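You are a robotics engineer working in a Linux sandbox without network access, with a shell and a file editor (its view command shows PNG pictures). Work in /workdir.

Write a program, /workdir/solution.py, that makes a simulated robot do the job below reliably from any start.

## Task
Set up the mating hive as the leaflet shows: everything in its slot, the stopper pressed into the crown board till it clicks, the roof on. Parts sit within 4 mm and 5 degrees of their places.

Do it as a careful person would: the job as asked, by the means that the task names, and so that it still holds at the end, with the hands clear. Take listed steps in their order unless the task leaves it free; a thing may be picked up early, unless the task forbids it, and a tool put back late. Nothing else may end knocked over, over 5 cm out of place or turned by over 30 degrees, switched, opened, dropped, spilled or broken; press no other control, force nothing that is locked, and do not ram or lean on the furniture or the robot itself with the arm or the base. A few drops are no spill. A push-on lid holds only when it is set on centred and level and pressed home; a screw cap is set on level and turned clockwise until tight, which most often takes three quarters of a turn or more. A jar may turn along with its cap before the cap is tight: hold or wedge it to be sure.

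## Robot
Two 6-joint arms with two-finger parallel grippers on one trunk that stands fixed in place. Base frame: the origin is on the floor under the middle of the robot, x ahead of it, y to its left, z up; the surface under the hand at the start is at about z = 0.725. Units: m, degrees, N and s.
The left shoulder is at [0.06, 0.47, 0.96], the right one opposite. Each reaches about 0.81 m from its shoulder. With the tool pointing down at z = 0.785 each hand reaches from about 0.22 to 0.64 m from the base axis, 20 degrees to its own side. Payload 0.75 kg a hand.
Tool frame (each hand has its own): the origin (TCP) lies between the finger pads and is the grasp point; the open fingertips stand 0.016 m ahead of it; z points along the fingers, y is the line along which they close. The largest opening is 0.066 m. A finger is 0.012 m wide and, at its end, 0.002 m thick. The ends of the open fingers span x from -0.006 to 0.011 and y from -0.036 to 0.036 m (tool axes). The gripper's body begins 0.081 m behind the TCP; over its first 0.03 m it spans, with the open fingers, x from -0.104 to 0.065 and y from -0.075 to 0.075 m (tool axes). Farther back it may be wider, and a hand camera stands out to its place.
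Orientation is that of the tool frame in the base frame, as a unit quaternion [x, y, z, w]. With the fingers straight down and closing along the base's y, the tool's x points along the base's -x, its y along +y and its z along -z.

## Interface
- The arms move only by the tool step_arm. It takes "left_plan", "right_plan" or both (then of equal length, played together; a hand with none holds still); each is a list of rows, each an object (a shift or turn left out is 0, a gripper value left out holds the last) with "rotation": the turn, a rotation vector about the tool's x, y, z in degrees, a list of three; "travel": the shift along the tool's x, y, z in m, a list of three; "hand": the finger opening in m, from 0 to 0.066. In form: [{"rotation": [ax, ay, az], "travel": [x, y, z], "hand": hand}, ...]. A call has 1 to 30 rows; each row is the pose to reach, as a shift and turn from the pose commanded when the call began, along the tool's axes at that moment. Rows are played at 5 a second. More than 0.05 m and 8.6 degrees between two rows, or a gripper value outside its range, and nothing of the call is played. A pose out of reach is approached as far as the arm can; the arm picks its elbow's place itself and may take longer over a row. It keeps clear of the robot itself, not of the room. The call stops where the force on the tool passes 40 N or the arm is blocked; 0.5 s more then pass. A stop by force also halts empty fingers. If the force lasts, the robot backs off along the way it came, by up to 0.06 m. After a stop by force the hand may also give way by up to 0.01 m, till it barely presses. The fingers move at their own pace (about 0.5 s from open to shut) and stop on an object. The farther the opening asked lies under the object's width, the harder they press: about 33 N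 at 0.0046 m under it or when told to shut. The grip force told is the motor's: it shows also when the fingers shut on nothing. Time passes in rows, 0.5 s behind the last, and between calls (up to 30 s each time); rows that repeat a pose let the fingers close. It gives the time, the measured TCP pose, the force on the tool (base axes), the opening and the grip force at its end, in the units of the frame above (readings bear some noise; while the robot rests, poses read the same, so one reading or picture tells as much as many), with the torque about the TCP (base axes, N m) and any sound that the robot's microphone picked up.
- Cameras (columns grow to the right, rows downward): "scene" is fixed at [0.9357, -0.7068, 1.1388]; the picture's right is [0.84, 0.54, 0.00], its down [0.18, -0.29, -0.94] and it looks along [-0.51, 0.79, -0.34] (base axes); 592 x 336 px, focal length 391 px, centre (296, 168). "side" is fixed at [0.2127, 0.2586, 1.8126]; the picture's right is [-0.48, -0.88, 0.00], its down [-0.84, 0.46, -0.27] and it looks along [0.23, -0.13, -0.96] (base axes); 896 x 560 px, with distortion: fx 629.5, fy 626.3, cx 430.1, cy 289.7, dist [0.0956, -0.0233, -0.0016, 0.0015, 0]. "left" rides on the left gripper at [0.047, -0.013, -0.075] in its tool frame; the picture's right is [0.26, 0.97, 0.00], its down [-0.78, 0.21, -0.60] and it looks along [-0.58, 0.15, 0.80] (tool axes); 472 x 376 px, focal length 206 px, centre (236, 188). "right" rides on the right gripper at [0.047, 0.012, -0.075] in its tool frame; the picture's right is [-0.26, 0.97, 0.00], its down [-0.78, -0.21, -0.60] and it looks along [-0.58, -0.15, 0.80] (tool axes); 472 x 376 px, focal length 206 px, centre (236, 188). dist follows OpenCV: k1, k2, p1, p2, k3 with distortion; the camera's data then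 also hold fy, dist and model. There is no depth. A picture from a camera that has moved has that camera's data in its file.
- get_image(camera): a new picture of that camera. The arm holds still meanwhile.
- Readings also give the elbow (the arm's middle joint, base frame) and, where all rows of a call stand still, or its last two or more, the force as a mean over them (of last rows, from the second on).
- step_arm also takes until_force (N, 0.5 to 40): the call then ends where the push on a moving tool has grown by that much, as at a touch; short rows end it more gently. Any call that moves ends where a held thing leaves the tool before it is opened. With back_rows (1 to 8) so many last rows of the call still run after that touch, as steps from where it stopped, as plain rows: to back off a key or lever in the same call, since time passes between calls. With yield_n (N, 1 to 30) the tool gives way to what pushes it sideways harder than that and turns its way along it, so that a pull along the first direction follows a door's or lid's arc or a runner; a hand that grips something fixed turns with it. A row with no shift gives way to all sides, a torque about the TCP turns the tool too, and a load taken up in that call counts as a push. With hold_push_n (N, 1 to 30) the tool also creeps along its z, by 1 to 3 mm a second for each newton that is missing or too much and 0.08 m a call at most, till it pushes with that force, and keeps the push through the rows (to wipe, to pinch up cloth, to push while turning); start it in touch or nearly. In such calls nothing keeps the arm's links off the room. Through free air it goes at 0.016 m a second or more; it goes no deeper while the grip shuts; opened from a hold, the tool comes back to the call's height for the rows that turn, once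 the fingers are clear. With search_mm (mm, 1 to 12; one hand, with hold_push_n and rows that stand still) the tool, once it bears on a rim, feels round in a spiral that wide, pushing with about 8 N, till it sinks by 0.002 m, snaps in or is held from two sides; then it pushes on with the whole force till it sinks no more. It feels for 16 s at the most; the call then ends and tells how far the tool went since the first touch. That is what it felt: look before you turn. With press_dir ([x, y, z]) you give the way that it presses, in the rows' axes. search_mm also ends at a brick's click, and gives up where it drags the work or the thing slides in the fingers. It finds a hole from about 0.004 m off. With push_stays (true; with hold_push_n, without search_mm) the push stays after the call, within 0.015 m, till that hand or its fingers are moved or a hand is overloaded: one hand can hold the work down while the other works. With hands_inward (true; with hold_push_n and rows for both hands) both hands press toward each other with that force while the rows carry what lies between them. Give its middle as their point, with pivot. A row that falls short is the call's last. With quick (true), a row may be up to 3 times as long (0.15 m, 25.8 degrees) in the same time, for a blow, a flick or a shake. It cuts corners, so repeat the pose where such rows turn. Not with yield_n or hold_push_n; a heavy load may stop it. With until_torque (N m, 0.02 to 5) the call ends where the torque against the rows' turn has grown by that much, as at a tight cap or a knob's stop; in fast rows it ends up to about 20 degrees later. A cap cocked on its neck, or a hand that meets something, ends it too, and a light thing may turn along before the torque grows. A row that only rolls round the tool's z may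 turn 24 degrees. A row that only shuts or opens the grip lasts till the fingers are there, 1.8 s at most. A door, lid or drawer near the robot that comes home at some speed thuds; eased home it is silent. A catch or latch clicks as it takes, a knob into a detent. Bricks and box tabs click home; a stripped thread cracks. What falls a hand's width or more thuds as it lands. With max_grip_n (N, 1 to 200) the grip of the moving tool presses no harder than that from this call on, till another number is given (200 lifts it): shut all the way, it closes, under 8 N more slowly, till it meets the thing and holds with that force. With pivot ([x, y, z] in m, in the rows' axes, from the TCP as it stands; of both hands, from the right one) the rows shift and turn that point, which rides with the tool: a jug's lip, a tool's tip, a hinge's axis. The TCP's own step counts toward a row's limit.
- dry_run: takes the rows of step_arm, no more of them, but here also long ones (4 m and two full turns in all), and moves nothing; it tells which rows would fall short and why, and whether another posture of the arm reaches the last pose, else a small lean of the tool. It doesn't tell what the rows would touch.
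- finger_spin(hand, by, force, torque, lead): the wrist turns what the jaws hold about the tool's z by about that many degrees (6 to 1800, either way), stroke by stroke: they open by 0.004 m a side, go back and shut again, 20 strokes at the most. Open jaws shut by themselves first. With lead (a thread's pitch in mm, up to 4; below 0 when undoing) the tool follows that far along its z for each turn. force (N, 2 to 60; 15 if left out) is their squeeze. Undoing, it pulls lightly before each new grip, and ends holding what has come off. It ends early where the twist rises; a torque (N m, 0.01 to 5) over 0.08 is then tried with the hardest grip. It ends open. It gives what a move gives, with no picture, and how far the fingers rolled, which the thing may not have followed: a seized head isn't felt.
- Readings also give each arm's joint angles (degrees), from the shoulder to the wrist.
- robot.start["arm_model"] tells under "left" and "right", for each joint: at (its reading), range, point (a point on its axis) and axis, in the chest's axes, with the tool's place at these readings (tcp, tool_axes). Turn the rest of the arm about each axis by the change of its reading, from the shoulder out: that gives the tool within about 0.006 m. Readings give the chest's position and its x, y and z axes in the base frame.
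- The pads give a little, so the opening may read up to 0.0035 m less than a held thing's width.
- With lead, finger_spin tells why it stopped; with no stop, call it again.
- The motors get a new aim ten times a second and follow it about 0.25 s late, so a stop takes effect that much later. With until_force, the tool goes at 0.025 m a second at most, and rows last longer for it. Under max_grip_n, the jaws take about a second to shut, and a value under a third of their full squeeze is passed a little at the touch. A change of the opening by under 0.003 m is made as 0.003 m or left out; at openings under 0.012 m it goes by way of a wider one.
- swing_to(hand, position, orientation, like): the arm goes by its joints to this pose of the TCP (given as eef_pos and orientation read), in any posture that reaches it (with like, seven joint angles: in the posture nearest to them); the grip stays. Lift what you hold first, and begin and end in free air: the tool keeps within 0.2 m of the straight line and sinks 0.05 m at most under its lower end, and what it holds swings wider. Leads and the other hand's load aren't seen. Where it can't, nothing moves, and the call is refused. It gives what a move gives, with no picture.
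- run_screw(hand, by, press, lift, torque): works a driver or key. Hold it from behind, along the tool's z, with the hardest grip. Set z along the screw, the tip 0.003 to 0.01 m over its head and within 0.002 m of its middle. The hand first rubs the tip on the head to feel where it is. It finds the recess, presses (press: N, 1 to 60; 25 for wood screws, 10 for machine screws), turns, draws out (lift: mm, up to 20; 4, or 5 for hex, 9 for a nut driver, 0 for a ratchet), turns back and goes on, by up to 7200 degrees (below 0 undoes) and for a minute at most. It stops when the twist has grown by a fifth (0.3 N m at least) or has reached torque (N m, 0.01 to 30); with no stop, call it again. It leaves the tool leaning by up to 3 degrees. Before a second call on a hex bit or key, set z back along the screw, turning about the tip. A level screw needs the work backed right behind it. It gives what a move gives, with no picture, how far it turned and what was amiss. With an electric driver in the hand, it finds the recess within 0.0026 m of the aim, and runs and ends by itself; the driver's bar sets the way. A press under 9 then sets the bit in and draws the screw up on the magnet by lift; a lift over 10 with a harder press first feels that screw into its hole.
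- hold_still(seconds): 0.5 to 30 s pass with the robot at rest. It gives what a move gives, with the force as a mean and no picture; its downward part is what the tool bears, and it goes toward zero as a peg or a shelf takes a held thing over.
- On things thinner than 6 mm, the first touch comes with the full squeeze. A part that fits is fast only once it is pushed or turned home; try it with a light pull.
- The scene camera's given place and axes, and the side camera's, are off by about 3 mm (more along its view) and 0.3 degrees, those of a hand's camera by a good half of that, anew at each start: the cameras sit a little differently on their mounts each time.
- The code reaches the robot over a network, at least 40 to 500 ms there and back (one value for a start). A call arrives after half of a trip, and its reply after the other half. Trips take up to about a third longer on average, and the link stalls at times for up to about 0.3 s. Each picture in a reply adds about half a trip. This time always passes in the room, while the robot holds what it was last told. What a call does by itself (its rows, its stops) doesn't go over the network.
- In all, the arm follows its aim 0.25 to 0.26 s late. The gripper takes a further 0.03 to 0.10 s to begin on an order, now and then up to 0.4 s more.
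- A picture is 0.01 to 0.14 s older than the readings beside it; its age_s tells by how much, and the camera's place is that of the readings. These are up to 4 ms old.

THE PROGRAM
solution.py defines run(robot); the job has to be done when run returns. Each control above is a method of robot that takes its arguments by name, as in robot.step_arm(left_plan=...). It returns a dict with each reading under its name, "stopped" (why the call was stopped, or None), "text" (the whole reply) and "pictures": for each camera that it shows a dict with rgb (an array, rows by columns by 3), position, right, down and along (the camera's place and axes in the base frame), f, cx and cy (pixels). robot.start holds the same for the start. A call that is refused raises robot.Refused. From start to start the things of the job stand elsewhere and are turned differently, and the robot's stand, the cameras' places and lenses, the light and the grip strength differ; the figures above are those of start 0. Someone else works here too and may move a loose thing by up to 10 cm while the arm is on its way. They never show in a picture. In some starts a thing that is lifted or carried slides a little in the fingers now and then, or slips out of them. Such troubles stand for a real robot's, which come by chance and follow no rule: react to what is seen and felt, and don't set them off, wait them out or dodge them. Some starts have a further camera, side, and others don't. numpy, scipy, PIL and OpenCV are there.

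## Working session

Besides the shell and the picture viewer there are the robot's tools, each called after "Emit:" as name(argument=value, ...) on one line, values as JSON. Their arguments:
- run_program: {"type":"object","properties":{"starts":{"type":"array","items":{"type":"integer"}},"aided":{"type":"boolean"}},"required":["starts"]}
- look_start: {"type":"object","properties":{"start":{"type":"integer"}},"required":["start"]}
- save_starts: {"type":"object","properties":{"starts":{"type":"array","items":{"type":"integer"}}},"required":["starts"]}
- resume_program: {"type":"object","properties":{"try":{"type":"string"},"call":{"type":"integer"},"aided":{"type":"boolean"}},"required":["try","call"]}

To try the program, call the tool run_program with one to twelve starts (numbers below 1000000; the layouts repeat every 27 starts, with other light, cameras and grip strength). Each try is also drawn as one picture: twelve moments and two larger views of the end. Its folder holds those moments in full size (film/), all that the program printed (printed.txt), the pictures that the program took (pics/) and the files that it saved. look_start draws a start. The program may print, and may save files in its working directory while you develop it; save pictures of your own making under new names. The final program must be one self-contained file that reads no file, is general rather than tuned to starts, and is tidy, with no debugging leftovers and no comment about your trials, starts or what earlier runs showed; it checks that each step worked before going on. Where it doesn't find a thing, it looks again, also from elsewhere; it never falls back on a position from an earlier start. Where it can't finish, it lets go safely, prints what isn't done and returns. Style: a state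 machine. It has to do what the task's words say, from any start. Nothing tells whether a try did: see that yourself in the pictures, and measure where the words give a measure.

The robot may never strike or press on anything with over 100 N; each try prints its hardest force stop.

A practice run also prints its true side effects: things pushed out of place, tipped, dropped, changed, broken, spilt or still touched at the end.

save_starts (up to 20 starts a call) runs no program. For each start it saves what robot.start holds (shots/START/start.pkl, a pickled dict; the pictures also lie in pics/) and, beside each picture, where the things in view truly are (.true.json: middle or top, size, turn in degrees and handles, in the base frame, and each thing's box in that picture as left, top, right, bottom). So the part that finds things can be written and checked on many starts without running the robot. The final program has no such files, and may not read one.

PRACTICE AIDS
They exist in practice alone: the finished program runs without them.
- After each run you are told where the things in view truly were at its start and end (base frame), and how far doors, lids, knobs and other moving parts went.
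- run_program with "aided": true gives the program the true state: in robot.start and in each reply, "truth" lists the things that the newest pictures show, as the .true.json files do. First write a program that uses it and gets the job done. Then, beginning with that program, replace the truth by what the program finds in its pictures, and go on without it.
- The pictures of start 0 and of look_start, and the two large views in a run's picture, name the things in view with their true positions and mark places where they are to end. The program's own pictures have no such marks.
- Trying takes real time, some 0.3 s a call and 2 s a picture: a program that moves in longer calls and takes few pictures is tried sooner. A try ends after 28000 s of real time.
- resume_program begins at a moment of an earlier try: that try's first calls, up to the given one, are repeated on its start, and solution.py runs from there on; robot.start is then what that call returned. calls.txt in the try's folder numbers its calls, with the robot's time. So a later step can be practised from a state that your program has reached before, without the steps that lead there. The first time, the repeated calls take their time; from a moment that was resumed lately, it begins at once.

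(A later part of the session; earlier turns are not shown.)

```bash
cd /workdir/dev; cat src/g_plan.py
```

```text
# ------------------------------------------------------------------ planning

Plan = namedtuple("Plan", "cost arm grip push", defaults=(None, None))
Push = namedtuple("Push", "heading weight ready first last")
RISE = 100
ANYTHING = Boxes.of([(0, 1000, -700, 700, 700, 870)])
BOUNDS = Boxes.of([(800, 1000, -1000, 1000, 700, 1050), *both((740, 1000, 360, 1000, 700, 1060), 1),
                   *both((-300, 1000, 670, 1000, 0, 2000), 1)])


def strain(arm, poses, risk=np.inf):
    """A cost for coming near the arm's limits at any of the poses along the third axis from the end; risk is that of touching them."""
    least = leeway(arm.shoulder, poses).min(-1)
    return np.where(least < -1, np.inf, (np.maximum(20 - least, 0) / 10) ** 2 + np.where(least < 4, risk, 0))


def squeeze(gaps):
    """A cost for narrow gaps."""
    return np.where(gaps < 0.8 * MM, np.inf, (np.maximum(0.007 - gaps, 0) / 0.004) ** 2)


def between(a, b, degrees=4.0):
    """Joint angles from just after a to b."""
    n = int(np.abs(b - a).max() / degrees) + 1
    return a + (b - a) * np.linspace(0, 1, n + 1)[1:, None]


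def sliding(A, B):
    """Poses on the table from just after A to B."""
    angle, way = step_between(A, B)[5], (B - A)[:3, 3]
    n = int(max(abs(angle) / 0.05, np.linalg.norm(way) / 0.008)) + 1
    shares = np.arange(1, n + 1)[:, None] / n
    return list(step_poses(np.c_[A[:3, 3] + shares * way, (math.atan2(A[1, 0], A[0, 0]) + shares * angle) * Z]))


class Planner:
    def __init__(self, arms, hive, things, rng):
        self.arms, self.hive, self.things, self.rng = arms, hive, things, rng
        self.searching, self.ground = True, FIELD
        self.shunned, self.laid, self.tried, self.blocked = Counter(), Counter(), [], []

    def other(self, arm):
        return self.arms[arm is self.arms[0]]

    def room(self, *without, table=True):
        """The boxes of the furniture and of all known things but those that ride on the given ones."""
        room = TRUNK + BOUNDS + TABLE_TOP if table else TRUNK + BOUNDS
        if self.searching:
            room += ANYTHING
        for thing in self.things:
            if thing.known and not any(thing.rides_on(w) for w in without):
                room += thing.boxes()
        return room

    def route(self, arm, goal):
        """Joint angles that lead to the goal clear of everything, or None."""
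        room, hand = self.room(arm) + self.other(arm).boxes(), arm.hand()

        def measure(path):
            frames = links(arm.shoulder, path)
            return np.minimum(hand.gaps(frames[:, 6], room), FOREARM_BOX.gaps(frames[:, 2], room)), frames[:, 6]

        end_gaps, ends = measure(np.array([arm.q, goal]))
        if end_gaps[1] < 0.002:
            return None

        def free(a, b):
            gaps, poses = measure(between(a, b, 1.5))
            away = np.linalg.norm(poses[:, None, :3, 3] - ends[:, :3, 3], axis=2)
            return np.all(gaps >= np.minimum((end_gaps - 0.003 + 8 * margin * away).min(1), margin))

        vias = np.array([pose(unit((arm.shoulder - T[:3, 3]) * (1, 1, 0)) * inward + Z * up) @ T
                         for T in ends for up in (0.05, 0.11, 0.18) for inward in (0, 0.07)])
        nodes = np.vstack([arm.q, goal, arm.home, joints_for(arm.shoulder, vias)[leeway(arm.shoulder, vias) > 0]])
        for margin in (0.03, 0.03, 0.02, 0.012):
            chain = shortest_chain(nodes, free)
            if chain:
                return [nodes[k] for k in chain]
            more = nodes[self.rng.integers(len(nodes), size=60)] + self.rng.normal(size=(60, 6)) * (15, 12, 15, 20, 15, 30)
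            more = np.clip(more, JOINT_LOW, JOINT_HIGH)
            nodes = np.vstack([nodes, more[measure(more)[0] > 0.035][:15]])
        return None

    def lookouts(self, arm, focus, room, distances, tilts, more=()):
        """Tool poses in free air from which the camera looks at a point."""
        ways = np.array([rz(a) @ ry(tilt) @ DOWN for a in range(0, 360, 15) for tilt in tilts])
        offsets = np.array([shift(z=-d) @ rz(roll) @ rx(-20) for d in distances for roll in range(0, 360, 45)])
        tools = (pose(focus) @ ways[:, None] @ offsets @ inv(arm.camera.T)).reshape(-1, 4, 4)
        for place in self.blocked:
            tools = tools[np.linalg.norm(tools[:, :3, 3] - place, axis=1) > 0.12]
        tools = np.array([*more, *self.rng.permutation(tools[leeway(arm.shoulder, tools) > 8])[:500]]).reshape(-1, 4, 4)
        forearms = links(arm.shoulder, joints_for(arm.shoulder, tools))[:, 2]
        return tools[np.minimum(gripper(WIDE).gaps(tools, room), FOREARM_BOX.gaps(forearms, room)) > 0.035][:200]

    def fresh_view(self, focus, pictures):
        """An empty hand and its pose for looking at a point from near, and from elsewhere than in the pictures."""
        options = []
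        for arm in (arm for arm in self.arms if not arm.load):
            room = self.room() + self.other(arm).boxes() if self.other(arm).load else self.room()
            for tool in self.lookouts(arm, focus, room, (250, 300, 360, 440), (10, 20, 30, 40)):
                eye = (tool @ arm.camera.T)[:3, 3]
                apart = min([0.16] + [np.linalg.norm(eye - p.camera.world[:3, 3]) for p in pictures])
                hidden = room.hide(eye[None], focus + CORNERS[1::2] * (0.04, 0.04, 0.01)).mean()
                effort = np.abs(joints_for(arm.shoulder, tool) - arm.q).max() / 4000
                options.append((np.linalg.norm(eye - focus) / 2 - apart + hidden / 4 + effort, arm, tool))
        return min(options, key=lambda option: option[0])[1:] if options else (None, None)

    def viewpoint(self, arm, targets, focus, room):
        """The tool pose from which the camera best measures the targets, given as (shape, pose)."""
        tools = self.lookouts(arm, focus, room, (160, 210, 270, 350), (12, 27, 42, 57), [arm.T])
        if not len(tools):
            return None
        q = joints_for(arm.shoulder, tools)
        cost = 0.15 * (np.abs(q - arm.q).max(1) > 1) + 0.002 * np.abs(q - arm.q).max(1)
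        for shape, T in targets:
            near = np.argsort(np.linalg.norm(apply(T, shape.points) - focus, axis=1) * self.rng.uniform(0.3, 1, len(shape.points)))
            some = self.rng.permutation(near[:max(70, len(near) // 2)])[:70]
            points, along = apply(T, shape.points[some]), shape.ways[some] @ T[:3, :3].T
            cost += [self.vagueness(arm, tool, points, along, focus, room) for tool in tools]
        return tools[np.argmin(cost)]

    @staticmethod
    def vagueness(arm, tool, points, along, focus, room):
        """The logarithm of the error left after seeing these edge points from a tool pose."""
        camera = tool @ arm.camera.T
        local, eye = apply(inv(camera), points), camera[:3, 3]
        seen = (np.abs(local[:, :2]) < local[:, 2:] * (1.05, 0.82)).all(1)
        seen &= ~room.hide(eye[None], points) & ~OPEN_FINGERS.hide(arm.camera.T[None, :3, 3], apply(inv(tool), points))
        ray = points[seen] - eye
        normal = np.cross(unit(ray), along[seen]) / np.linalg.norm(ray, axis=1, keepdims=True)
        J = np.c_[normal, np.cross(points[seen] - focus, normal) / 0.06]
        return 0.5 * math.log(np.trace(np.linalg.inv(J.T @ J + 0.5 * np.eye(6))))

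    def pick_costs(self, thing, grips, rise=RISE):
        """For each arm and grip, the cost of taking the thing from where it is."""
        if isinstance(thing.parent, Arm):
            return np.where([[arm.load is thing and g is arm.load_grip for g in grips] for arm in self.arms], 0, np.inf)
        poses = thing.world @ np.array([g.T for g in grips])
        way = np.stack([poses, poses @ shift(z=-BACK_OFF), shift(z=rise) @ poses], 1)
        cost = np.array([strain(arm, way) for arm in self.arms]) + [g.cost for g in grips]
        for tool in self.tried:
            apart = inv(tool) @ poses
            cost += 1.5 * (apart[:, 1, 1] * apart[:, 2, 2]) ** 30 * (np.linalg.norm(apart[:, :3, 3], axis=1) < 0.025)
        within = np.flatnonzero(np.isfinite(cost).any(0))
        room = sum((t.boxes() for t in self.things if t.parent is thing), self.room(thing))
        if len(within):
            cost[:, within] += squeeze(grip_gaps([grips[k] for k in within], thing.world, room))
        return cost

    def place_costs(self, part, hives, room=None):
        """For each hive pose, arm, goal and grip, the cost of seating the part."""
        final = np.flatnonzero([g.final for g in part.grips])
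        grips = [part.grips[k] for k in final]
        poses = np.array(part.goals)[:, None] @ np.array([g.T for g in grips])
        way = hives[:, None, None, None] @ np.stack([poses, poses @ shift(z=-BACK_OFF), part.stops[0] @ poses], 2)
        room = HIVE.solid if room is None else HIVE.solid + room.moved(inv(hives[0]))
        cost = np.array([squeeze(grip_gaps(grips, goal, room, True) + 0.002) for goal in part.goals])
        out = np.full((len(hives), 2, len(part.goals), len(part.grips)), np.inf, np.float32)
        out[..., final] = np.stack([strain(arm, way, 3 * HOPELESS) + cost for arm in self.arms], 1)
        return out

    def plan(self, part):
        """The cheapest way to get a part seated: directly, by the other hand, after laying it down anew, or after a push."""
        pick = self.pick_costs(part, part.grips)
        place = self.place_costs(part, self.hive.world[None], self.room(part, self.hive))[0].min(1)
        cost = pick + np.minimum(place, detours(part, place.min(1))[:, None] + 3 * self.laid[part])
        for k in np.argsort(pick + [4 * g.final for g in part.grips], axis=None)[:16]:
            a, g = np.unravel_index(k, pick.shape)
            if pick[a, g] + HANDOVER_COST + place[1 - a].min() < cost.min():
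                passing = self.handover(self.arms[a], part, part.grips[g], place[1 - a], 4 * MM)
                cost[a, g] = min(cost[a, g], pick[a, g] + HANDOVER_COST + passing[0])
        a, g = np.unravel_index(cost.argmin(), cost.shape)
        plans = [Plan(cost[a, g], self.arms[a], part.grips[g])]
        least = PUSH_COST + place.min() + self.shunned[part]
        if is_pushable(part) and cost[a, g] > least + 2 and (pick.min() > 2 or not part.stands):
            pushing = self.pushes(part)[0]
            plans.append(pushing._replace(cost=least + pushing.cost))
        return min(plans, key=lambda plan: plan.cost)

    def distance(self, thing):
        return min(np.linalg.norm((thing.centre() - arm.shoulder)[:2]) for arm in self.arms)

    def pushes(self, part):
        """Plans, the best first, for pushing a light part with the fingertips to where it is easier to take."""
        room, around, others = self.room(), self.room(part), self.room(part, table=False)
        start, hand, plans = part.T, gripper(0), [Plan(np.inf, None)]
        grips = [g for g, gap in zip(part.grips, grip_gaps(part.grips, laid_down(part), TABLE_TOP)) if gap > MM]
        farthest = max(self.distance(part) - 0.01, 0.66)
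        for heading, length in product(range(0, 360, 15), (0.03, 0.06, 0.09)) if grips else ():
            way = rz(heading)[:3, 0]
            shifts = np.array([pose(way * d) for d in np.linspace(0, length, 5)])
            gaps = part.shape.solid.gaps(shifts @ start, others, 0.05)
            if gaps[1:].min() < min(gaps[0], 0.012) or not self.on_table(part.shape, shifts[-1:] @ start, 0.02)[0]:
                continue
            part.T = shifts[-1] @ laid_down(part)
            next_push = 8 + 40 * max(self.distance(part) - 0.5, 0) if self.distance(part) < farthest else np.inf
            cost = min(self.pick_costs(part, grips[::len(grips) // 100 + 1]).min(), next_push)
            cost += 30 * (0.05 - gaps[-1]) + 10 * length + self.shunned[heading]
            part.T, best = start, Plan(plans[0].cost + 4, None)
            for (tip, lead, weight, extra), arm in product(touches(part, way), self.arms):
                tools = pose(tip) @ LEANS[:, None]
                poses = np.concatenate([pose(lead) @ tools @ shift(z=-BACK_OFF), pose(lead) @ tools, shifts @ tools], 1)
                costs = cost + extra + strain(arm, poses) / 2 + 1 + LEANS[:, 2, 2]
                k = np.argsort(costs)[:min(60, (costs < best.cost).sum())]
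                if len(k):
                    ahead, behind = hand.gaps(poses[k, :2], room, 0.008), hand.gaps(poses[k, 2:], around, 0.008)
                    clear = np.hstack([ahead.reshape(len(k), -1), behind.reshape(len(k), -1)]).min(1)
                    costs = costs[k] + squeeze(clear + 0.002 * (clear > 0.002))
                    if costs.min() < best.cost:
                        best = Plan(costs.min(), arm, push=Push(heading, weight, *poses[k[costs.argmin()], (1, 2, -1)]))
            if best.push:
                plans = sorted(plans + [best], key=lambda plan: plan.cost)
        return plans

    def handover(self, giver, part, held, place, gap=2 * MM):
        """The cost, the other hand's grip and the part's pose for passing a held part on."""
        cost = place + [g.cost for g in part.grips]
        for g in np.argsort(cost)[:min(40, np.isfinite(cost).sum())]:
            if both_fit(held, part.grips[g], gap):
                meeting = self.meeting(giver, held.T, part.grips[g].T)
                if meeting is not None:
                    return cost[g], part.grips[g], meeting
        return np.inf, None, None

    def goal_for(self, arm, part, width):
        """The goal at which the arm can seat the part as it holds it now, or None."""
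        grip, room = Grip(inv(part.T), width, WIDE, 0, True), self.room(part, self.hive).moved(inv(self.hive.world)) + HIVE.solid
        tools = np.array(part.goals) @ grip.T
        way = self.hive.world @ np.stack([tools, tools @ shift(z=-BACK_OFF), part.stops[0] @ tools], 1)
        cost = strain(arm, way, 0) + [squeeze(grip_gaps([grip], goal, room, True)[0] + 0.005) for goal in part.goals]
        return part.goals[cost.argmin()] if np.isfinite(cost.min()) else None

    def aside(self, arm, part, rest):
        """A free spot to lay the held part on, a given way up, from which it is cheap to take it again, or None."""
        held, room, hand = part.T, self.room(part), gripper(min(arm.width + 2 * RELEASE, WIDE))
        foot, tips = apply(rest, part.shape.hull)[:, 2].min(), hand.moved(rest @ inv(held)).corners()[..., 2].min()
        rest = pose(-Z * np.clip(tips, foot - 0.012, foot)) @ rest
        spots = step_poses(self.rng.uniform((0.3, -0.52, TABLE, 0, 0, -math.pi), (0.58, 0.52, TABLE, 0, 0, math.pi), (2500, 6))) @ rest
        spots = spots[self.on_table(part.shape, spots, 0.01)]
        tools = spots @ inv(held)
        cost = strain(arm, np.stack([tools, tools @ shift(z=-BACK_OFF), shift(z=60) @ tools], 1))
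        spots, tools, cost = (x[np.isfinite(cost)] for x in (spots, tools, cost))
        cost += squeeze(hand.gaps(tools, room, 0.008) + 0.002)
        gaps = part.shape.solid.gaps(spots, self.room(part, table=False), 0.09)
        cost += np.where(gaps < 0.02, np.inf, (0.09 - gaps) * 30)
        options, count = [], min(60, np.isfinite(cost).sum())
        for k in {*np.argsort(cost)[:count:4], *np.argsort(cost + 60 * np.abs(spots[:, 1, 3]))[:count:6]}:
            part.parent, part.T = None, spots[k]
            options.append((cost[k] + self.plan(part).cost, k))
        part.parent, part.T = arm, held
        return spots[min(options)[1]] if options else None

    def meeting(self, giver, held, taken):
        """A pose of a part in the air at which both arms reach their grips on it, or None."""
        taker, room = self.other(giver), self.room(giver)
        poses = step_poses(np.pad(np.random.default_rng(0).uniform((0.3, -0.06, 0.93), (0.46, 0.06, 1.08), (3000, 3)), ((0, 0), (0, 3))))
        poses[:, :3, :3] = Rotation.random(3000, random_state=0).as_matrix()
        back = np.array([EYE, shift(z=-2 * BACK_OFF)])
        least = np.min([leeway(arm.shoulder, poses[:, None] @ T @ back) for arm, T in ((giver, held), (taker, taken))], (0, 2))
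        for k in np.argsort(-least)[:min(20, (least > 10).sum())]:
            one, two = (arm.boxes(joints_for(arm.shoulder, poses[k] @ T)) for arm, T in ((giver, held), (taker, taken)))
            elbows = Boxes(one.poses[-2:], one.halves[-2:]), Boxes(two.poses[-2:], two.halves[-2:])
            if min(one.gaps(EYE, room + elbows[1]), two.gaps(EYE, room + elbows[0])) > 0.035:
                return poses[k]
        return None

    def on_table(self, shape, poses, overhang):
        """Whether the shape, at each pose, keeps to the part of the table that the things were found on."""
        corners = apply(poses, shape.hull)[..., :2]
        return np.all((corners > self.ground[0] - overhang) & (corners < self.ground[1] + overhang), (1, 2))

    def drag(self, goal, vias):
        """The cheapest way to slide the hive to a pose: cost, arm, grip and the hive's poses."""
        hive, room = self.hive, self.room(self.hive)
        start, poses, others = hive.world, np.array([g.T for g in hive.grips]), self.room(self.hive, table=False)
        ends = self.pick_costs(hive, hive.grips, 0) + squeeze(grip_gaps(hive.grips, goal, room))
        ends += [strain(arm, goal @ poses[:, None] @ shift(z=-2 * BACK_OFF)[None]) + (np.inf if arm.load else 0) for arm in self.arms]
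        options = []
        for via in (start, *vias) if np.isfinite(ends.min()) else ():
            way = np.array([*sliding(start, via), *sliding(via, goal)])
            if len(options) < 12 and is_free(way, others):
                cost = ends + [strain(arm, way @ poses[:, None]) for arm in self.arms] + len(way) / 25
                options += [(cost[a, g], a, g, way) for a, g in zip(*np.nonzero(np.isfinite(cost)))]
        for cost, a, g, way in sorted(options, key=lambda option: option[0]):
            arm, grip = self.arms[a], hive.grips[g]
            steady = np.abs(np.diff(joints_for(arm.shoulder, way @ grip.T), axis=0)).max() < 45
            if steady and gripper(grip.width).gaps(way @ grip.T, room).min() > 0.008:
                return cost, arm, grip, way
        return np.inf, None, None, None

    def effort(self, parts, bound=np.inf):
        """The cost of seating the parts in turn, with the hive where it is thought to be."""
        total = 0
        for part, cap in zip(parts, caps(parts)):
            total += min(self.plan(part).cost, cap)
            part.known = False
            if total > bound:
                break
        for part in parts:
            part.known = True
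        return total

    def station(self, parts):
        """A better place for the hive to take the parts, as drag gives it, or None."""
        hive, start, room = self.hive, self.hive.T, self.room(self.hive, table=False)
        least, choice = self.effort(parts) - MOVING_COST + HOPELESS * is_cramped(start)[0], None
        spots = step_poses(self.rng.uniform((0.28, -0.25, TABLE, 0, 0, -math.pi), (0.55, 0.25, TABLE, 0, 0, math.pi), (12000, 6)))
        spots = spots[self.on_table(HIVE, spots, 0.03) & ~is_cramped(spots, 0.017)]
        spots = spots[HIVE_BLOCK.gaps(spots, room, 0.02) > 0.014][:900]
        vias = [T for T in sorted(spots, key=lambda T: len(sliding(start, T)))[:200:4] if is_free(sliding(start, T), room)]
        guess = np.linalg.norm(spots[:, :3, 3] - start[:3, 3], axis=1) * 4
        hive.known = False
        for part, cap in zip(parts, caps(parts)):
            if part.shape is not STOPPER:
                guess += np.minimum(self.rough_costs(part, spots, part is parts[0]), cap)
            part.known = False
        for thing in (hive, *parts):
            thing.known = True
        tried = []
        for k in np.argsort(guess):
            if guess[k] > least or len(tried) >= (14 if least < 5 * HOPELESS else 40):
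                break
            if any(np.abs(apply(spots[k], HIVE.hull) - apply(T, HIVE.hull)).max() < 0.025 for T in tried):
                continue
            drag = self.drag(spots[k], vias)
            if drag[0] < least:
                tried.append(spots[k])
                hive.T = spots[k]
                cost = drag[0] + self.effort(parts, least - drag[0])
                hive.T = start
                if cost < least:
                    least, choice = cost, drag
        return choice

    def rough_costs(self, part, spots, thorough):
        """A quick guess at the cost of a part for each of many poses of the hive."""
        pick = self.pick_costs(part, part.grips)
        final = np.flatnonzero([g.final for g in part.grips])
        place = self.place_costs(part, spots).min(2)
        taken = np.tile(pick.min(1), (len(spots), 1))
        for a, costs in enumerate(pick if thorough else ()):
            taken[:, a] = np.inf
            for g in np.argsort(costs)[:40:4]:
                hand = gripper(part.grips[g].opening).moved(part.world @ part.grips[g].T)
                taken[:, a] = np.minimum(taken[:, a], costs[g] + squeeze(HIVE_BLOCK.gaps(spots, hand, 0.01)))
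        direct = (pick[:, final] + place[:, :, final]).min((1, 2))
        passed = (taken + place.min(2)[:, ::-1]).min(1) + HANDOVER_COST
        laid, pushed = (taken + detours(part, place.min(2))).min(1), np.inf
        for cost, _, _, push in self.pushes(part)[:-1][:20] if thorough and is_pushable(part) and pick.min() > 2 else ():
            swept = part.boxes().moved(push.last @ inv(push.first))
            for T in (push.ready @ shift(z=-BACK_OFF), push.ready, push.last):
                swept += gripper(0).moved(T)
            pushed = np.minimum(pushed, PUSH_COST + cost + squeeze(HIVE_BLOCK.gaps(spots, swept, 0.01)))
        return np.min([direct, passed, laid, pushed + place.min((1, 2))], 0)


HANDOVER_COST, PUSH_COST, ASIDE_COST, MOVING_COST, HOPELESS = 6, 16, 13, 3, 14
LEANS = np.array([rz(a) @ ry(tilt) @ DOWN @ rz(roll) @ inv(TIP) for tilt in (0, 15, 30, 40, 46, 51)
                  for a in range(0, 360, 15 if tilt else 360) for roll in range(0, 360, 30)])
LEANS = LEANS[gripper(0).gaps(pose(Z * (TABLE + 0.006)) @ LEANS, TABLE_TOP) > 0.002]
HIVE_BLOCK = Boxes.of([(-119, 119, -66, 66, 0, 118), (PORCH - 36, PORCH + 36, -88, -66, 0, 44)])
OPEN_FINGERS = Boxes(gripper(WIDE).poses[:-len(PALM.poses)], gripper(WIDE).halves[:-len(PALM.poses)])


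def caps(parts):
    """The most that each part's cost counts. It is less for a later part, as long as the hive can be moved again for it."""
    return [5 * HOPELESS if part is parts[0] or parts[0].shape is FRAME else HOPELESS for part in parts]


def detours(part, place):
    """Each arm's cost of laying the part down and having it seated from there, given each arm's cost of seating it.
    The slide comes to lie on its knob, so that the arm that takes it up has to pass it on."""
    same = 2 * HOPELESS if part.shape is SLIDE else 0
    return np.minimum(place + same, place[..., ::-1]) + (ASIDE_COST if part.stands else np.inf)


def is_free(way, room):
    """Whether the hive keeps clear along a way, or at least comes no nearer to things than it is."""
    gaps = HIVE_BLOCK.gaps(np.array(way), room, 0.01)
    return gaps.min() > min(0.008, max(gaps[0] - 0.001, 0.002))


def is_cramped(hives, margin=0.01):
    """Whether the roof would come too near the robot, for each pose of the hive."""
    return ROOF.solid.gaps(hives, TRUNK, 0.02) < margin


def is_pushable(part):
    """Whether a part lies low on the table, so that a push won't tip it over."""
    return part.parent is None and apply(part.T, part.shape.hull)[:, 2].max() < TABLE + 0.065 and part.shape not in (CROWN, ROOF)


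def touches(part, way):
    """Where the fingertips can move a part a given way, from behind or by bearing on its top:
    the point, the shift from there to where they come down, the force to bear with and a cost."""
    hull, centre = apply(part.T, part.shape.hull), part.centre()
    rear = centre - way * ((centre - hull) @ way).max()
    for height in (0.006, 0.016):
        if hull[:, 2].max() > TABLE + height - 0.003:
            yield np.r_[rear[:2], TABLE + height], -0.014 * way, 0, 100 * (height - 0.006)
    depth, _, normal = cast([part], centre + Z / 10, -Z[None])
    if normal[0] @ unit(Z - 0.5 * way) > 0.82 and depth[0] < 1 and np.abs(laid_down(part) - part.T).max() < 0.12:
        yield centre + Z * (0.1 - depth[0]), 0.009 * Z, 5, 1.5


def laid_down(thing):
    """The nearest pose in which a thing rests on the table."""
    rest = max(thing.rests, key=lambda R: R[2, :3] @ thing.world[2, :3])
    flat = thing.world[:3, :3] @ rest[:3, :3].T
    T = rz(math.degrees(math.atan2(flat[1, 0] - flat[0, 1], flat[0, 0] + flat[1, 1]))) @ rest
    T[:3, 3] = thing.centre() - apply(T, thing.shape.middle)
    T[2, 3] += TABLE - apply(T, thing.shape.hull)[:, 2].min()
    return T


def at_rest(thing, others):
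    """The thing's pose; laid down if it is nearly so, and has nothing else to rest on."""
    flat = laid_down(thing)
    gaps = thing.shape.solid.gaps(np.array([thing.T, flat]), sum((other.boxes() for other in others), TRUNK))
    return flat if angle_between(flat, thing.T) < 15 and gaps.min() > 0.004 else thing.T


def both_fit(one, two, gap):
    """Whether one hand can come into its grip, and the other leave its own, with a gap between them."""
    return all(grip_gaps([a], EYE, gripper(b.width).moved(b.T))[0] > gap for a, b in ((one, two), (two, one)))


def shortest_chain(nodes, free):
    """The shortest way from the first node to the second along free edges, which are tried lazily."""
    length = np.linalg.norm((nodes[:, None] - nodes) * (1, 1, 1, 0.4, 0.5, 0.2), axis=2) + 5
    tried = set()
    while True:
        cost, before = dijkstra(length, indices=0, return_predecessors=True)
        if np.isinf(cost[1]):
            return None
        chain = [1]
        while chain[0]:
            chain.insert(0, before[chain[0]])
        for a, b in zip(chain, chain[1:]):
            if (a, b) not in tried and not free(nodes[a], nodes[b]):
                length[a, b] = length[b, a] = np.inf
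                break
            tried.add((a, b))
        else:
            return chain
```

```bash
cd /workdir/dev; cat src/h_job.py
```

```text
# ------------------------------------------------------------------ the job

# Tool poses for looking the table over with the left hand: x, y, z, turn and tilt.
SURVEY = [(0.44, 0.2, 1.06, -20, 0), (0.32, 0.17, 1.06, -65, 0), (0.29, 0.27, 1.07, 15, 0),
          (0.36, 0.42, 1.06, -80, 0), (0.54, 0.42, 1.05, -100, 12)]
SECOND_SURVEY = [(0.36, 0.08, 1.0, -120, 0), (0.58, 0.2, 1.04, -45, -15), (0.5, 0.48, 1.0, 20, 0), (0.3, 0.5, 1.0, 60, 0)]
PATIENCE = 110


class Job:
    """The state machine. Each state is a method that returns the next state."""

    def __init__(self, robot):
        self.robot, self.belief, self.rng = robot, Belief(), np.random.default_rng(0)
        self.arms = [Arm(side, robot, self.belief, self.call) for side in ("left", "right")]
        self.hive, self.parts = make_hive(), make_parts()
        self.slide, excluder, feeder, *frames, self.crown, self.stopper, self.roof = self.parts
        self.rack = Thing("frame holder", RACK, HALF_TURN)
        for part, x in zip((*frames, excluder), (*RACK_SLOTS, RACK_END_SLOT)):
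            part.parent, part.T = self.rack, shift(x, 0, 12)
        self.large = [self.hive, self.roof, Thing("leaflet", LEAFLET, rests=(rx(-28),)), self.rack, self.crown, feeder]
        self.holder = Thing("slide holder", HOLDER, (EYE, rz(90)))
        self.things = [*self.large, self.holder, self.slide, self.stopper, excluder, *frames]
        for thing in self.things:
            self.belief.reset(thing, thing.doubt())
        self.planner = Planner(self.arms, self.hive, self.things, self.rng)
        self.part = self.arm = self.plan = self.drag = self.passing = self.goal = self.eyes = self.fit = None
        self.stations, self.jams, self.refusals, self.steps = 0, 0, Counter(), Counter()

    def run(self):
        state = self.survey
        while state:
            self.steps[self.part] += 1
            patient = self.steps[self.part] < PATIENCE
            try:
                state = state() if patient else self.finish()
            except (Trouble, self.robot.Refused, ValueError) as trouble:
                print("Trouble:", trouble)
                state = self.recover if patient else None

    def call(self, name, **arguments):
        reply = getattr(self.robot, name)(**arguments)
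        if name != "get_image":
            for arm in self.arms:
                arm.sense(reply)
        for sound in re.findall("snap|click|pop", str(reply.get("heard"))) if self.part is self.stopper else ():
            self.stopper.placed = sound != "pop"
        return reply

    # -------------------------------------------------------------- seeing

    def known(self):
        return [t for t in self.things if t.known]

    def family(self, thing):
        return [t for t in self.things if t.rides_on(thing)]

    def forget(self, things):
        for thing in things:
            for member in self.family(thing):
                member.known = False

    def photo(self, arm):
        return arm.picture(self.planner.other(arm))

    def match(self, pictures, things):
        """Refines the belief by the pictures. Returns those things that don't show where they should.
        It allows for the things having slid and, where both hands look, for the arms being misjudged."""
        before, results = self.belief.save(), []
        for size, degrees, penalty in ((0, 0, 0), (3, 0.3, 2.5), (1, 1.5, 5))[:1 + len(pictures)]:
            for thing in things:
                self.belief.loosen(thing, thing.doubt(size))
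            for arm in self.arms:
                self.belief.loosen(arm, np.eye(6) * math.radians(degrees))
            fit = Fit(self.belief, pictures, things, self.known(), tries=2)
            results.append((fit.merit - penalty, fit, self.belief.save()))
            self.belief.restore(before)
        _, self.fit, after = max(results, key=lambda result: result[0])
        lost = [t for t in things if self.fit.due[t] > 12 and min(self.fit.share[t], 2 * self.fit.crosswise[t]) < t.least_share()]
        rest = [t for t in things if not any(t.rides_on(other) for other in lost)]
        if not lost:
            self.belief.restore(after)
            self.fit.keep()
            return []
        lost = [t for t in lost if self.fit.due[t] > 60 or any(p.shows(p.project(t.centre()), 15) for p in pictures)]
        return lost + (self.match(pictures, rest) if rest else [])

    def observe(self, arms, things):
        """Looks at the things with the arms' cameras; they have to be about where they are thought to be."""
        pictures = [self.photo(arm) for arm in arms]
        lost = self.match(pictures, things)
        for part in (arm.load for arm in arms if len(arms) > 1 and arm.load in things):
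            if self.has_swivelled(part, pictures):
                raise Trouble(f"the {part.name} has turned in the fingers")
        if things == [self.slide] and self.turn_over(self.slide, pictures, self.slide.turns):
            raise Trouble("the entrance slide is another way up than it seemed")
        self.forget(lost)
        if lost:
            raise Trouble("not where it was: " + ", ".join(t.name for t in lost))
        if self.hive in things and self.turn_hive(pictures):
            raise Trouble("the hive stands the other way round than it seemed")

    def has_swivelled(self, part, pictures):
        """Follows a held part that fits the pictures poorly to where it has slid. Tells whether it has turned far."""
        before = part.T
        if self.fit.share.get(part, 0) < 0.36:
            self.turn_over(part, pictures, part.swivels(), 6)
        return angle_between(before, part.T) > 10

    def turn_hive(self, pictures):
        """As turn_over, for the hive while it is empty: then little but its porch tells which way round it stands."""
        hive = self.hive
        return hive.known and not hive.parent and len(self.family(hive)) == 1 and self.turn_over(hive, pictures, hive.turns)

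    def turn_over(self, thing, pictures, turns, play=2):
        """Changes the belief to another of the turns, the first of which is none, if that fits clearly better."""
        before, results = self.belief.save(), []
        for k, turn in enumerate(turns):
            thing.T = thing.T @ turn
            self.belief.loosen(thing, thing.doubt(play if k else 2))
            fit = Fit(self.belief, pictures, [thing], self.known(), tries=min(play, 4))
            if not k or fit.share[thing] > 0.4:
                fit.keep()
                results.append((fit.merit - 6.5 * (k > 0), k, self.belief.save()))
            self.belief.restore(before)
        _, k, after = max(results, key=lambda result: result[0])
        if k:
            self.belief.restore(after)
        return k > 0

    def glance(self, arm):
        """Takes a picture, and checks by it whatever stands on the table. A lid that has fallen may hide what was below it."""
        picture, things = self.photo(arm), [t for t in self.known() if t.parent in (None, self.rack)]
        fallen = [lid for lid in (self.crown, self.roof) if lid.tumbles and not lid.known]
        if things:
            self.forget(t.parent or t for t in self.match([picture], things) if not any(self.is_near(lid, t) for lid in fallen))
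        return picture

    def spot(self, thing, pictures, guessing=False):
        """Searches the pictures for a thing, together with what rides on it. Guessing, it keeps a likely place if it finds none."""
        family = self.family(thing)
        others = [t for t in self.known() if t not in family]
        hull = outermost(np.vstack([apply(inv(thing.world) @ t.world, t.shape.hull) for t in family]))
        if thing.tumbles and len(pictures) > 1:
            hunt = Rummage(pictures, thing.shape, others, self.planner.ground, self.rng)
            guesses = hunt.best(thing.rests, count=3) + hunt.best(thing.rests, True, 2) + (hunt.fallen(thing.world) if thing.seen else [])
        else:
            hunt = Hunt(pictures, hull, set().union(*(t.shape.materials for t in family)), others, self.rng)
            guesses = hunt.best(thing.rests[:1])
        guesses += [thing.world] * thing.seen
        if len(pictures) == 1:
            guesses = [T for T in guesses if np.linalg.norm((T - pictures[0].camera.world)[:2, 3]) < 0.33]
        before, results = self.belief.save(), []
        options = [(None, guess @ T) for guess in guesses for T in (thing.turns if thing.tumbles or thing not in self.parts else [EYE])]
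        if thing.tumbles and self.hive.known and thing in self.parts[:-3] and len(pictures) > 1:
            options.append((self.hive, thing.goals[0]))
        if thing.parent is self.rack:
            options.append((self.rack, thing.T))
        for thing.parent, thing.T in options:
            self.belief.reset(thing, thing.doubt(1.5 if thing.parent else 6 if len(pictures) == 1 else 4))
            fit = Fit(self.belief, best_views(pictures, apply(thing.world, hull)), family, others + family, tries=1, reach=12)
            due = sum(fit.due.values())
            least_due, least_share = 60 if len(pictures) == 1 else 25, max(0.55 - 0.05 * len(pictures), 0.33)
            share, fill = sum(fit.share[t] * fit.due[t] for t in family) / (due + 1), hunt.fill(thing.T)
            if thing.parent and due > 50 and share > 0.33:
                results.append((fit.merit + 12, fit, self.belief.save()))
            elif due > least_due and share > least_share and fill > (0.7 if len(pictures) == 1 else 0.55):
                sunk = -thing.shape.solid.gaps(thing.world, sum((t.boxes() for t in others), TABLE_TOP))[0] if thing.tumbles else 0
                results.append((fit.merit - max(sunk / MM - 4, 0), fit, self.belief.save()))
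            self.belief.restore(before)
        if results:
            _, self.fit, after = max(results, key=lambda result: result[0])
            self.belief.restore(after)
            self.fit.keep()
            thing.T = at_rest(thing, others) if thing.tumbles and not thing.parent else thing.T
            for member in family:
                member.known = member.seen = True
                if member.parent is self.rack and self.fit.due[member] > 60 and self.fit.share[member] < SEEN / 2:
                    member.parent, member.T, member.known = None, member.world, False
        elif guesses and guessing and not thing.known:
            likeliest = guesses[hunt.score(np.array(guesses)).argmax()]
            if hunt.fill(likeliest) > 0.45:
                thing.parent, thing.T, thing.seen = None, likeliest, True
        return bool(results)

    def look_round(self, views):
        """Looks from each view with each empty hand, and finds what is not known yet."""
        pictures = []
        for arm in self.arms:
            if arm.load:
                continue
            arm.open()
            for x, y, z, turned, tilt in views:
                if self.go(arm, pose((x, y * arm.mirror, z)) @ rz(turned * arm.mirror) @ ry(tilt) @ DOWN, must=False):
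                    pictures.append(self.glance(arm))
                    for thing in self.large:
                        if not thing.known:
                            self.spot(thing, pictures[-1:])
            self.park(arm)
        for thing in sorted(self.things, key=lambda t: t.tumbles):
            if is_sought(thing) or thing is self.hive and not self.stations:
                self.spot(thing, pictures, guessing=thing is not self.holder)
        self.turn_hive(pictures)

    def look_for(self, thing):
        """Looks from several sides at the place where a thing was last."""
        focus, pictures = thing.centre(), []
        below = cast(self.known(), focus + Z, unit(CORNERS * (0.035, 0.035, 0.4) - Z))[0].min()
        focus[2] = np.clip(focus[2] + 1.02 - below, TABLE + 0.04, max(focus[2], TABLE + 0.04))
        for _ in range(5):
            arm, tool = self.planner.fresh_view(focus, pictures)
            if arm is None:
                break
            arm.open()
            self.make_way(arm, [tool])
            if self.go(arm, tool, must=False):
                pictures.append(self.glance(arm))
                for lost in (*sorted(self.things, key=lambda t: t.tumbles), self.holder) if len(pictures) > 1 else ():
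                    if is_sought(lost) and (self.is_near(lost, thing) or not lost.seen):
                        self.spot(lost, pictures)
                if thing.known:
                    return
                thing.tumbles |= len(pictures) > 1 and thing in self.parts and self.planner.ground is not FIELD
        thing.known = thing.placed = thing.placed or thing not in (self.hive, *self.parts)

    def look_closer(self):
        for thing in self.things:
            if is_sought(thing) and thing.seen:
                self.look_for(thing)

    # -------------------------------------------------------------- moving

    def go(self, arm, T, must=True):
        """Takes the tool to a pose through free air."""
        other, goal = self.planner.other(arm), joints_for(arm.shoulder, T)
        chain = self.planner.route(arm, goal) if leeway(arm.shoulder, T) > -2 else None
        if chain is None and leeway(arm.shoulder, T) > -2 and np.abs(other.q - other.home).max() > 8 and not other.load:
            self.park(other)
            chain = self.planner.route(arm, goal)
        if chain is None and must:
            raise Trouble(f"no free way for the {arm.name} arm")
        if chain is not None:
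            self.planner.blocked.append(T[:3, 3])
            arm.travel(chain)
            self.planner.blocked.pop()
        return chain is not None

    def slip_to(self, arm, T):
        """Takes the tool to a nearby pose along a straight line, if that is free."""
        poses = arm.T @ step_poses(np.linspace(0, 1, 10)[:, None] * step_between(arm.T, T))
        gaps = arm.hand().gaps(poses, self.planner.room(arm) + self.planner.other(arm).boxes(), 0.008)
        free = arm.miss(T) < 0.12 and angle_between(arm.T, T) < 20 and gaps.min() >= max(gaps[-1] - MM, 2 * MM)
        if free:
            arm.glide(T, pace=0.016)
        return free

    def park(self, arm):
        chain = self.planner.route(arm, arm.home) if np.abs(arm.q - arm.home).max() > 8 else None
        if chain:
            arm.travel(chain)

    def make_way(self, arm, tools):
        """Parks the other arm if it stands near any of the poses that this tool will take."""
        other = self.planner.other(arm)
        busy = [arm.boxes(q) for q in joints_for(arm.shoulder, np.array(tools))]
        if other.boxes().gaps(EYE, sum(busy[1:], busy[0]), 0.07)[0] < 0.06:
            self.park(other)

    def rise(self, arm):
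        """Lifts the tool till it is well clear of everything: straight up, or as nearly so as the arm reaches."""
        inward, ways = unit((arm.shoulder - arm.T[:3, 3]) * (1, 1, 0)), []
        for slope in (0, 0.15, 0.3, 0.6):
            poses = np.array([pose((Z + slope * inward) * h * MM) @ arm.T for h in range(0, 150, 10)])
            ways.append(poses[np.cumprod(leeway(arm.shoulder, poses) > min(2, leeway(arm.shoulder, arm.T) - 1)) > 0])
< truncated lines 277-374 >
...se Trouble(f"no place to lay the {part.name}")
        tool = spot @ inv(part.T)
        self.go(arm, shift(z=40) @ tool)
        arm.settle(shift(z=8) @ tool, 2 * MM)
        arm.glide(shift(z=-2) @ tool, pace=0.004, learn=0)
        self.let_go(arm, None)

    # -------------------------------------------------------------- the states

    def survey(self):
        for views in (SURVEY, SECOND_SURVEY):
            if not all(t.known for t in (self.things if self.planner.ground is FIELD else (self.hive, *self.parts))):
                vague = [] if self.slide.known else [self.slide]
                self.look_round(views)
                self.forget(vague)
                self.look_closer()
        missing = [t.name for t in (self.hive, *self.parts) if not t.known]
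        if missing:
            self.steps[self.part] += PATIENCE // 4
            raise Trouble("not found: " + ", ".join(missing))
        self.planner.searching = False
        if self.planner.ground is FIELD:
            corners = np.vstack([apply(t.world, t.shape.hull)[:, :2] for t in self.known()])
            self.planner.ground = np.array([corners.min(0), corners.max(0)])
        return self.choose

    def choose(self):
        """Plans for the next part, and has the hive moved first where that helps. Once full of frames, it can't be."""
        left = [p for p in self.parts if not p.placed]
        if not left:
            return self.finish
        self.part = left[0]
        if self.part.parent in (None, self.hive) and self.part is not self.stopper and self.is_seated(self.part):
            return self.confirm
        self.plan = self.planner.plan(self.part)
        later = [self.planner.plan(p) for p in left[1:] if self.part.shape is FRAME]
        awkward = any(plan.cost > 11 for plan in (self.plan, *later)) or is_cramped(self.hive.world)[0]
        if not self.stations or awkward and self.stations < 12:
            self.stations += 1
            self.drag = self.planner.station(left)
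            if not self.drag and self.part is self.slide and self.plan.cost > 2 * HOPELESS:
                self.drag = self.planner.station([self.part])
            if self.drag:
                return self.station
        if isinstance(self.part.parent, Arm):
            return self.decide
        if np.isinf(self.plan.cost):
            self.forget([self.part])
            self.refusals[self.part] += 1
            if self.part is self.slide and self.refusals[self.part] == 4:
                print("The entrance slide has to wait till there is room")
                self.parts.insert(self.parts.index(self.crown) - 1, self.parts.pop(0))
            raise Trouble(f"no way to take the {self.part.name}")
        return self.push if self.plan.push else self.pick

    def station(self):
        """Slides the hive by a wall to where the arms reach its slots."""
        (_, arm, grip, way), hive = self.drag, self.hive
        print("Sliding the hive within reach")
        self.make_way(arm, way[::4] @ grip.T)
        self.take(arm, hive, grip)
        for stretch in np.array_split(way, math.ceil(len(way) / 12)):
            arm.follow(joints_for(arm.shoulder, stretch @ grip.T))
            self.belief.loosen(hive, hive.doubt(2))
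            self.observe([arm], [hive])
        self.let_go(arm, None)
        self.inspect(arm, [hive])
        return self.choose

    def inspect(self, arm, things, *others):
        """Looks at things from a good viewpoint; other arms look from where they are."""
        arm.open()
        view = self.planner.viewpoint(arm, [(t.shape, t.world) for t in things], things[0].centre(),
                                      self.planner.room() + self.planner.other(arm).boxes())
        if view is not None:
            self.go(arm, view, must=False)
        self.observe([arm, *others], things)

    def push(self):
        """Pushes the part along the table with the shut fingers; then it has to be found again."""
        arm, part, push = self.plan.arm, self.part, self.plan.push
        print("Pushing the", part.name, "to where it is easier to take")
        self.planner.shunned[push.heading] += 1
        self.planner.shunned[part] = max(self.planner.shunned[part], 0) + 1
        self.close_in(arm, part, Grip(inv(part.world) @ push.ready, 0, 0, 0, False))
        first, last = (T @ inv(push.ready) @ arm.T for T in (push.first, push.last))
        part.T, part.known, part.tumbles = last @ inv(first) @ part.T, False, True
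        for T in (first, last):
            arm.glide(T, pace=0.005, learn=0, push=push.weight)
        arm.glide(shift(z=15) @ arm.T @ shift(z=-BACK_OFF), learn=0)
        return self.recover

    def pick(self):
        print("Taking the", self.part.name)
        self.planner.tried.append(self.part.world @ self.plan.grip.T)
        self.planner.shunned[self.part] -= 2
        self.jams = 0
        self.take(self.plan.arm, self.part, self.plan.grip)
        self.rise(self.plan.arm)
        return self.decide

    def decide(self):
        """Chooses, by how the part lies in the fingers, between seating it, passing it on and laying it down.
        After a jam, or if it hardly shows, it is held up for the other hand to look at."""
        part = self.part
        arm = self.arm = part.parent
        if self.jams > 1 and part.stands:
            return self.set_aside
        self.belief.loosen(part, part.doubt())
        if not self.jams:
            self.observe([arm], [part])
        if self.jams or self.fit.share.get(part, 0) < SEEN:
            self.go(arm, shift(380, 100 * arm.mirror, 1030) @ rz(self.rng.uniform(-80, 20) * arm.mirror) @ DOWN, must=False)
            self.inspect(self.planner.other(arm), [part], arm)
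        self.goal = self.planner.goal_for(arm, part, arm.width)
        if self.goal is not None:
            return self.seat
        arm.load_grip = Grip(inv(part.T), arm.width, min(arm.width + 0.012, WIDE), np.inf, True)
        part.grips.append(arm.load_grip)
        place = self.planner.place_costs(part, self.hive.world[None], self.planner.room(part, self.hive))[0].min(1)
        mine, theirs = place if arm is self.arms[0] else place[::-1]
        there_and_back = np.where([g.final or part.stands for g in part.grips], np.inf, mine.min())
        for costs in (theirs, there_and_back):
            self.passing = self.planner.handover(arm, part, arm.load_grip, costs)
            if np.isfinite(self.passing[0]):
                return self.hand_over
        if not part.stands:
            raise Trouble(f"the place of the {part.name} is out of reach")
        return self.set_aside

    def hand_over(self):
        print("Passing it to the other hand")
        giver, (_, grip, meeting) = self.arm, self.passing
        self.make_way(giver, [meeting @ inv(self.part.T)])
        self.go(giver, meeting @ inv(self.part.T))
        self.take(self.planner.other(giver), self.part, grip)
        return self.decide

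    def set_aside(self):
        print("Laying it where it is easier to take")
        self.put_down(self.arm)
        self.planner.laid[self.part] += 1
        if self.jams > 1:
            self.forget([self.part])
            return self.recover
        self.inspect(self.arm, [self.part])
        return self.choose

    def watch(self, tools):
        """Sets the free hand where its camera sees the part go in. Returns the arms that look."""
        arm, part, other = self.arm, self.part, self.planner.other(self.arm)
        room = self.planner.room(part)
        for T in tools:
            room += arm.boxes(joints_for(arm.shoulder, T))
        gate = self.hive.world @ part.stops[1] @ self.goal
        room += part.shape.solid.moved(gate) + part.shape.solid.moved(self.hive.world @ part.stops[0] @ self.goal)
        other.open()
        for more in (TRUNK, arm.boxes(), arm.boxes()):
            view = self.planner.viewpoint(other, [(part.shape, gate), (HIVE, self.hive.world)], apply(gate, part.shape.middle), room + more)
            if view is not None and (other.miss(view) < MM or self.go(other, view, must=False)):
                return [arm, other]
        self.park(other)
        return [arm]

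    def site(self, part):
        """The hive's pose, shifted for the stopper by as much as the crown board is off its middle."""
        return self.hive.world @ pose(self.crown.T[:3, 3] * (1, 1, 0) * (part is self.stopper))

    def seat(self):
        """Lines the part up by sight at each stop, and lowers it to its goal."""
        arm, part, hive = self.arm, self.part, self.hive
        points = apply(part.T, part.shape.hull)

        def tool(stop):
            return self.site(part) @ stop @ self.goal @ inv(part.T)

        if (arm.T - hive.world)[1, 3] * arm.mirror < -0.05:
            self.go(arm, tool(part.stops[0]), must=False)
        self.eyes = self.watch([tool(stop) for stop in (part.stops[0], part.stops[1], EYE)])
        self.go(arm, tool(part.stops[0]))
        k, hitches, looks = 0, 0, 0
        while True:
            self.belief.loosen(hive, hive.doubt(0.2))
            if part is self.stopper and k:
                self.observe(self.eyes, [hive, self.crown])
            else:
                self.belief.loosen(part, part.doubt(0.15 * len(self.eyes)))
                self.observe(self.eyes, [part, hive] + [self.crown] * (part is self.stopper))
            at, goal = inv(self.site(part)) @ part.world, part.stops[k] @ self.goal
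            looks += 1
            if k and part.off(at, goal)[:, 2].max() > (part.proud if k == len(part.stops) - 1 else 2.4 if k > 1 else 12) * MM:
                hitches += 1
                if hitches > 5:
                    self.jams += 1
                    raise Trouble(f"the {part.name} does not go in")
                k, looks = 0 if part is self.stopper else k - 1, 0
                self.belief.loosen(part, part.doubt(0.5))
                arm.glide(tool(part.stops[k]), learn=0)
                arm.settle(tool(part.stops[k]), 0.7 * MM, points)
                continue
            if k == len(part.stops) - 1:
                return self.leave
            off = np.abs(apply(at, part.shape.hull) - apply(goal, part.shape.hull))[:, :2].max()
            arm.settle(tool(part.stops[k]), (2.5 if k == 0 else 0.8) * MM, points)
            if off < (6 if k == 0 else 1.8) * MM or looks > 3:
                k, looks = k + 1, 0
                self.lower(arm, tool(part.stops[k]), points)

    def leave(self):
        """Lets the part go and sees that it stays in its place. The stopper is pushed home first."""
        arm, part = self.arm, self.part
        if part is self.stopper:
            self.push_home(arm.T)
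            arm.grip(0.04)
        self.let_go(arm, self.hive)
        arm.open()
        self.observe(self.eyes, [part, self.hive] + [self.crown] * (part is self.stopper))
        if not part.placed and not self.is_seated(part):
            raise Trouble(f"the {part.name} is not in its place")
        if part is self.stopper and not part.placed:
            return self.press
        self.tick_off(part)
        return self.choose

    def confirm(self):
        """Looks closely at a part that has slipped from the fingers into its place."""
        part = self.part
        print("The", part.name, "seems to have dropped into its place")
        part.parent, part.T = self.hive, inv(self.hive.world) @ part.world
        self.belief.reset(part, part.doubt(2))
        for arm in self.arms:
            self.inspect(arm, [part, self.hive])
            self.park(arm)
        if self.is_seated(part):
            self.tick_off(part)
        return self.choose

    def is_seated(self, part):
        at = inv(self.site(part)) @ part.world
        off = part.off(at, part.stops[-1] @ part.nearest_goal(at))
        centred = np.all(np.abs(off.mean(0)[:2]) < (4 * MM, 4 * MM if part is self.slide else 9 * MM))
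        return centred and off[:, 2].max() < 4.5 * MM and np.abs(off).max() < 12 * MM

    def tick_off(self, part):
        """Takes a seated part as being just at its goal; but the stopper needs the crown board's own pose."""
        part.T, part.placed = part.T if part is self.crown else part.nearest_goal(part.T), True

    def push_home(self, T):
        """Bears down on the stopper, harder and harder, till it clicks. Some push stays, so as not to draw it out again."""
        for push in (8, 14, 19, 23, 26):
            if not self.stopper.placed:
                self.arm.bear_down(T, push)
        self.arm.bear_down(self.arm.T, 9)

    def press(self):
        """Pushes on the stopper's top with both fingertips."""
        arm = self.arm
        home = pose(apply(self.site(self.stopper) @ self.goal, Z * STOPPER.high[2]), arm.T[:3, :3]) @ inv(TIP)
        arm.grip(0.013)
        arm.settle(shift(z=12) @ home, 1.5 * MM)
        arm.glide(shift(z=4) @ home, pace=0.004, learn=0)
        self.push_home(home)
        arm.glide(shift(z=BACK_OFF) @ home, learn=0)
        if not self.stopper.placed:
            raise Trouble("the stopper did not click")
        return self.choose

    def recover(self):
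        """Gets the hands clear and finds again what is not where it was."""
        for arm in self.arms:
            if arm.has_lost_load():
                thing, arm.load, arm.mass = arm.load, None, 0
                thing.parent, thing.T, thing.known = None, thing.world, False
            elif arm.load and not arm.load.known:
                self.jams += 1
                self.belief.loosen(arm.load, arm.load.doubt(4))
                for member in self.family(arm.load):
                    member.known = True
        if self.hive.parent:
            self.let_go(self.hive.parent, None)
        for arm in self.arms:
            self.rise(arm)
        self.planner.searching = not all(t.known for t in self.things if t.seen)
        self.look_closer()
        return self.survey

    def finish(self):
        """Tells what is left, lays down what is held and gets the hands clear."""
        left = [part.name for part in self.parts if not part.placed]
        print("Not done: " + ", ".join(left) if left else "The hive is set up")
        for arm in self.arms:
            if arm.load is self.hive:
                self.let_go(arm, None)
            elif arm.load and not arm.has_lost_load():
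                self.put_down(arm)
            self.rise(arm)
            self.park(arm)


def best_views(pictures, corners):
    """The three pictures that show most of the corners, from nearest."""
    return sorted(pictures, key=lambda p: -p.shows(p.project(corners)).mean() / np.linalg.norm(p.camera.world[:3, 3] - corners.mean(0)))[:3]


def is_sought(thing):
    """Whether a thing has to be searched for by itself, and not with what it rides on."""
    return not thing.known and (thing.parent is None or isinstance(thing.parent, Thing) and thing.parent.known)


def run(robot):
    Job(robot).run()
```

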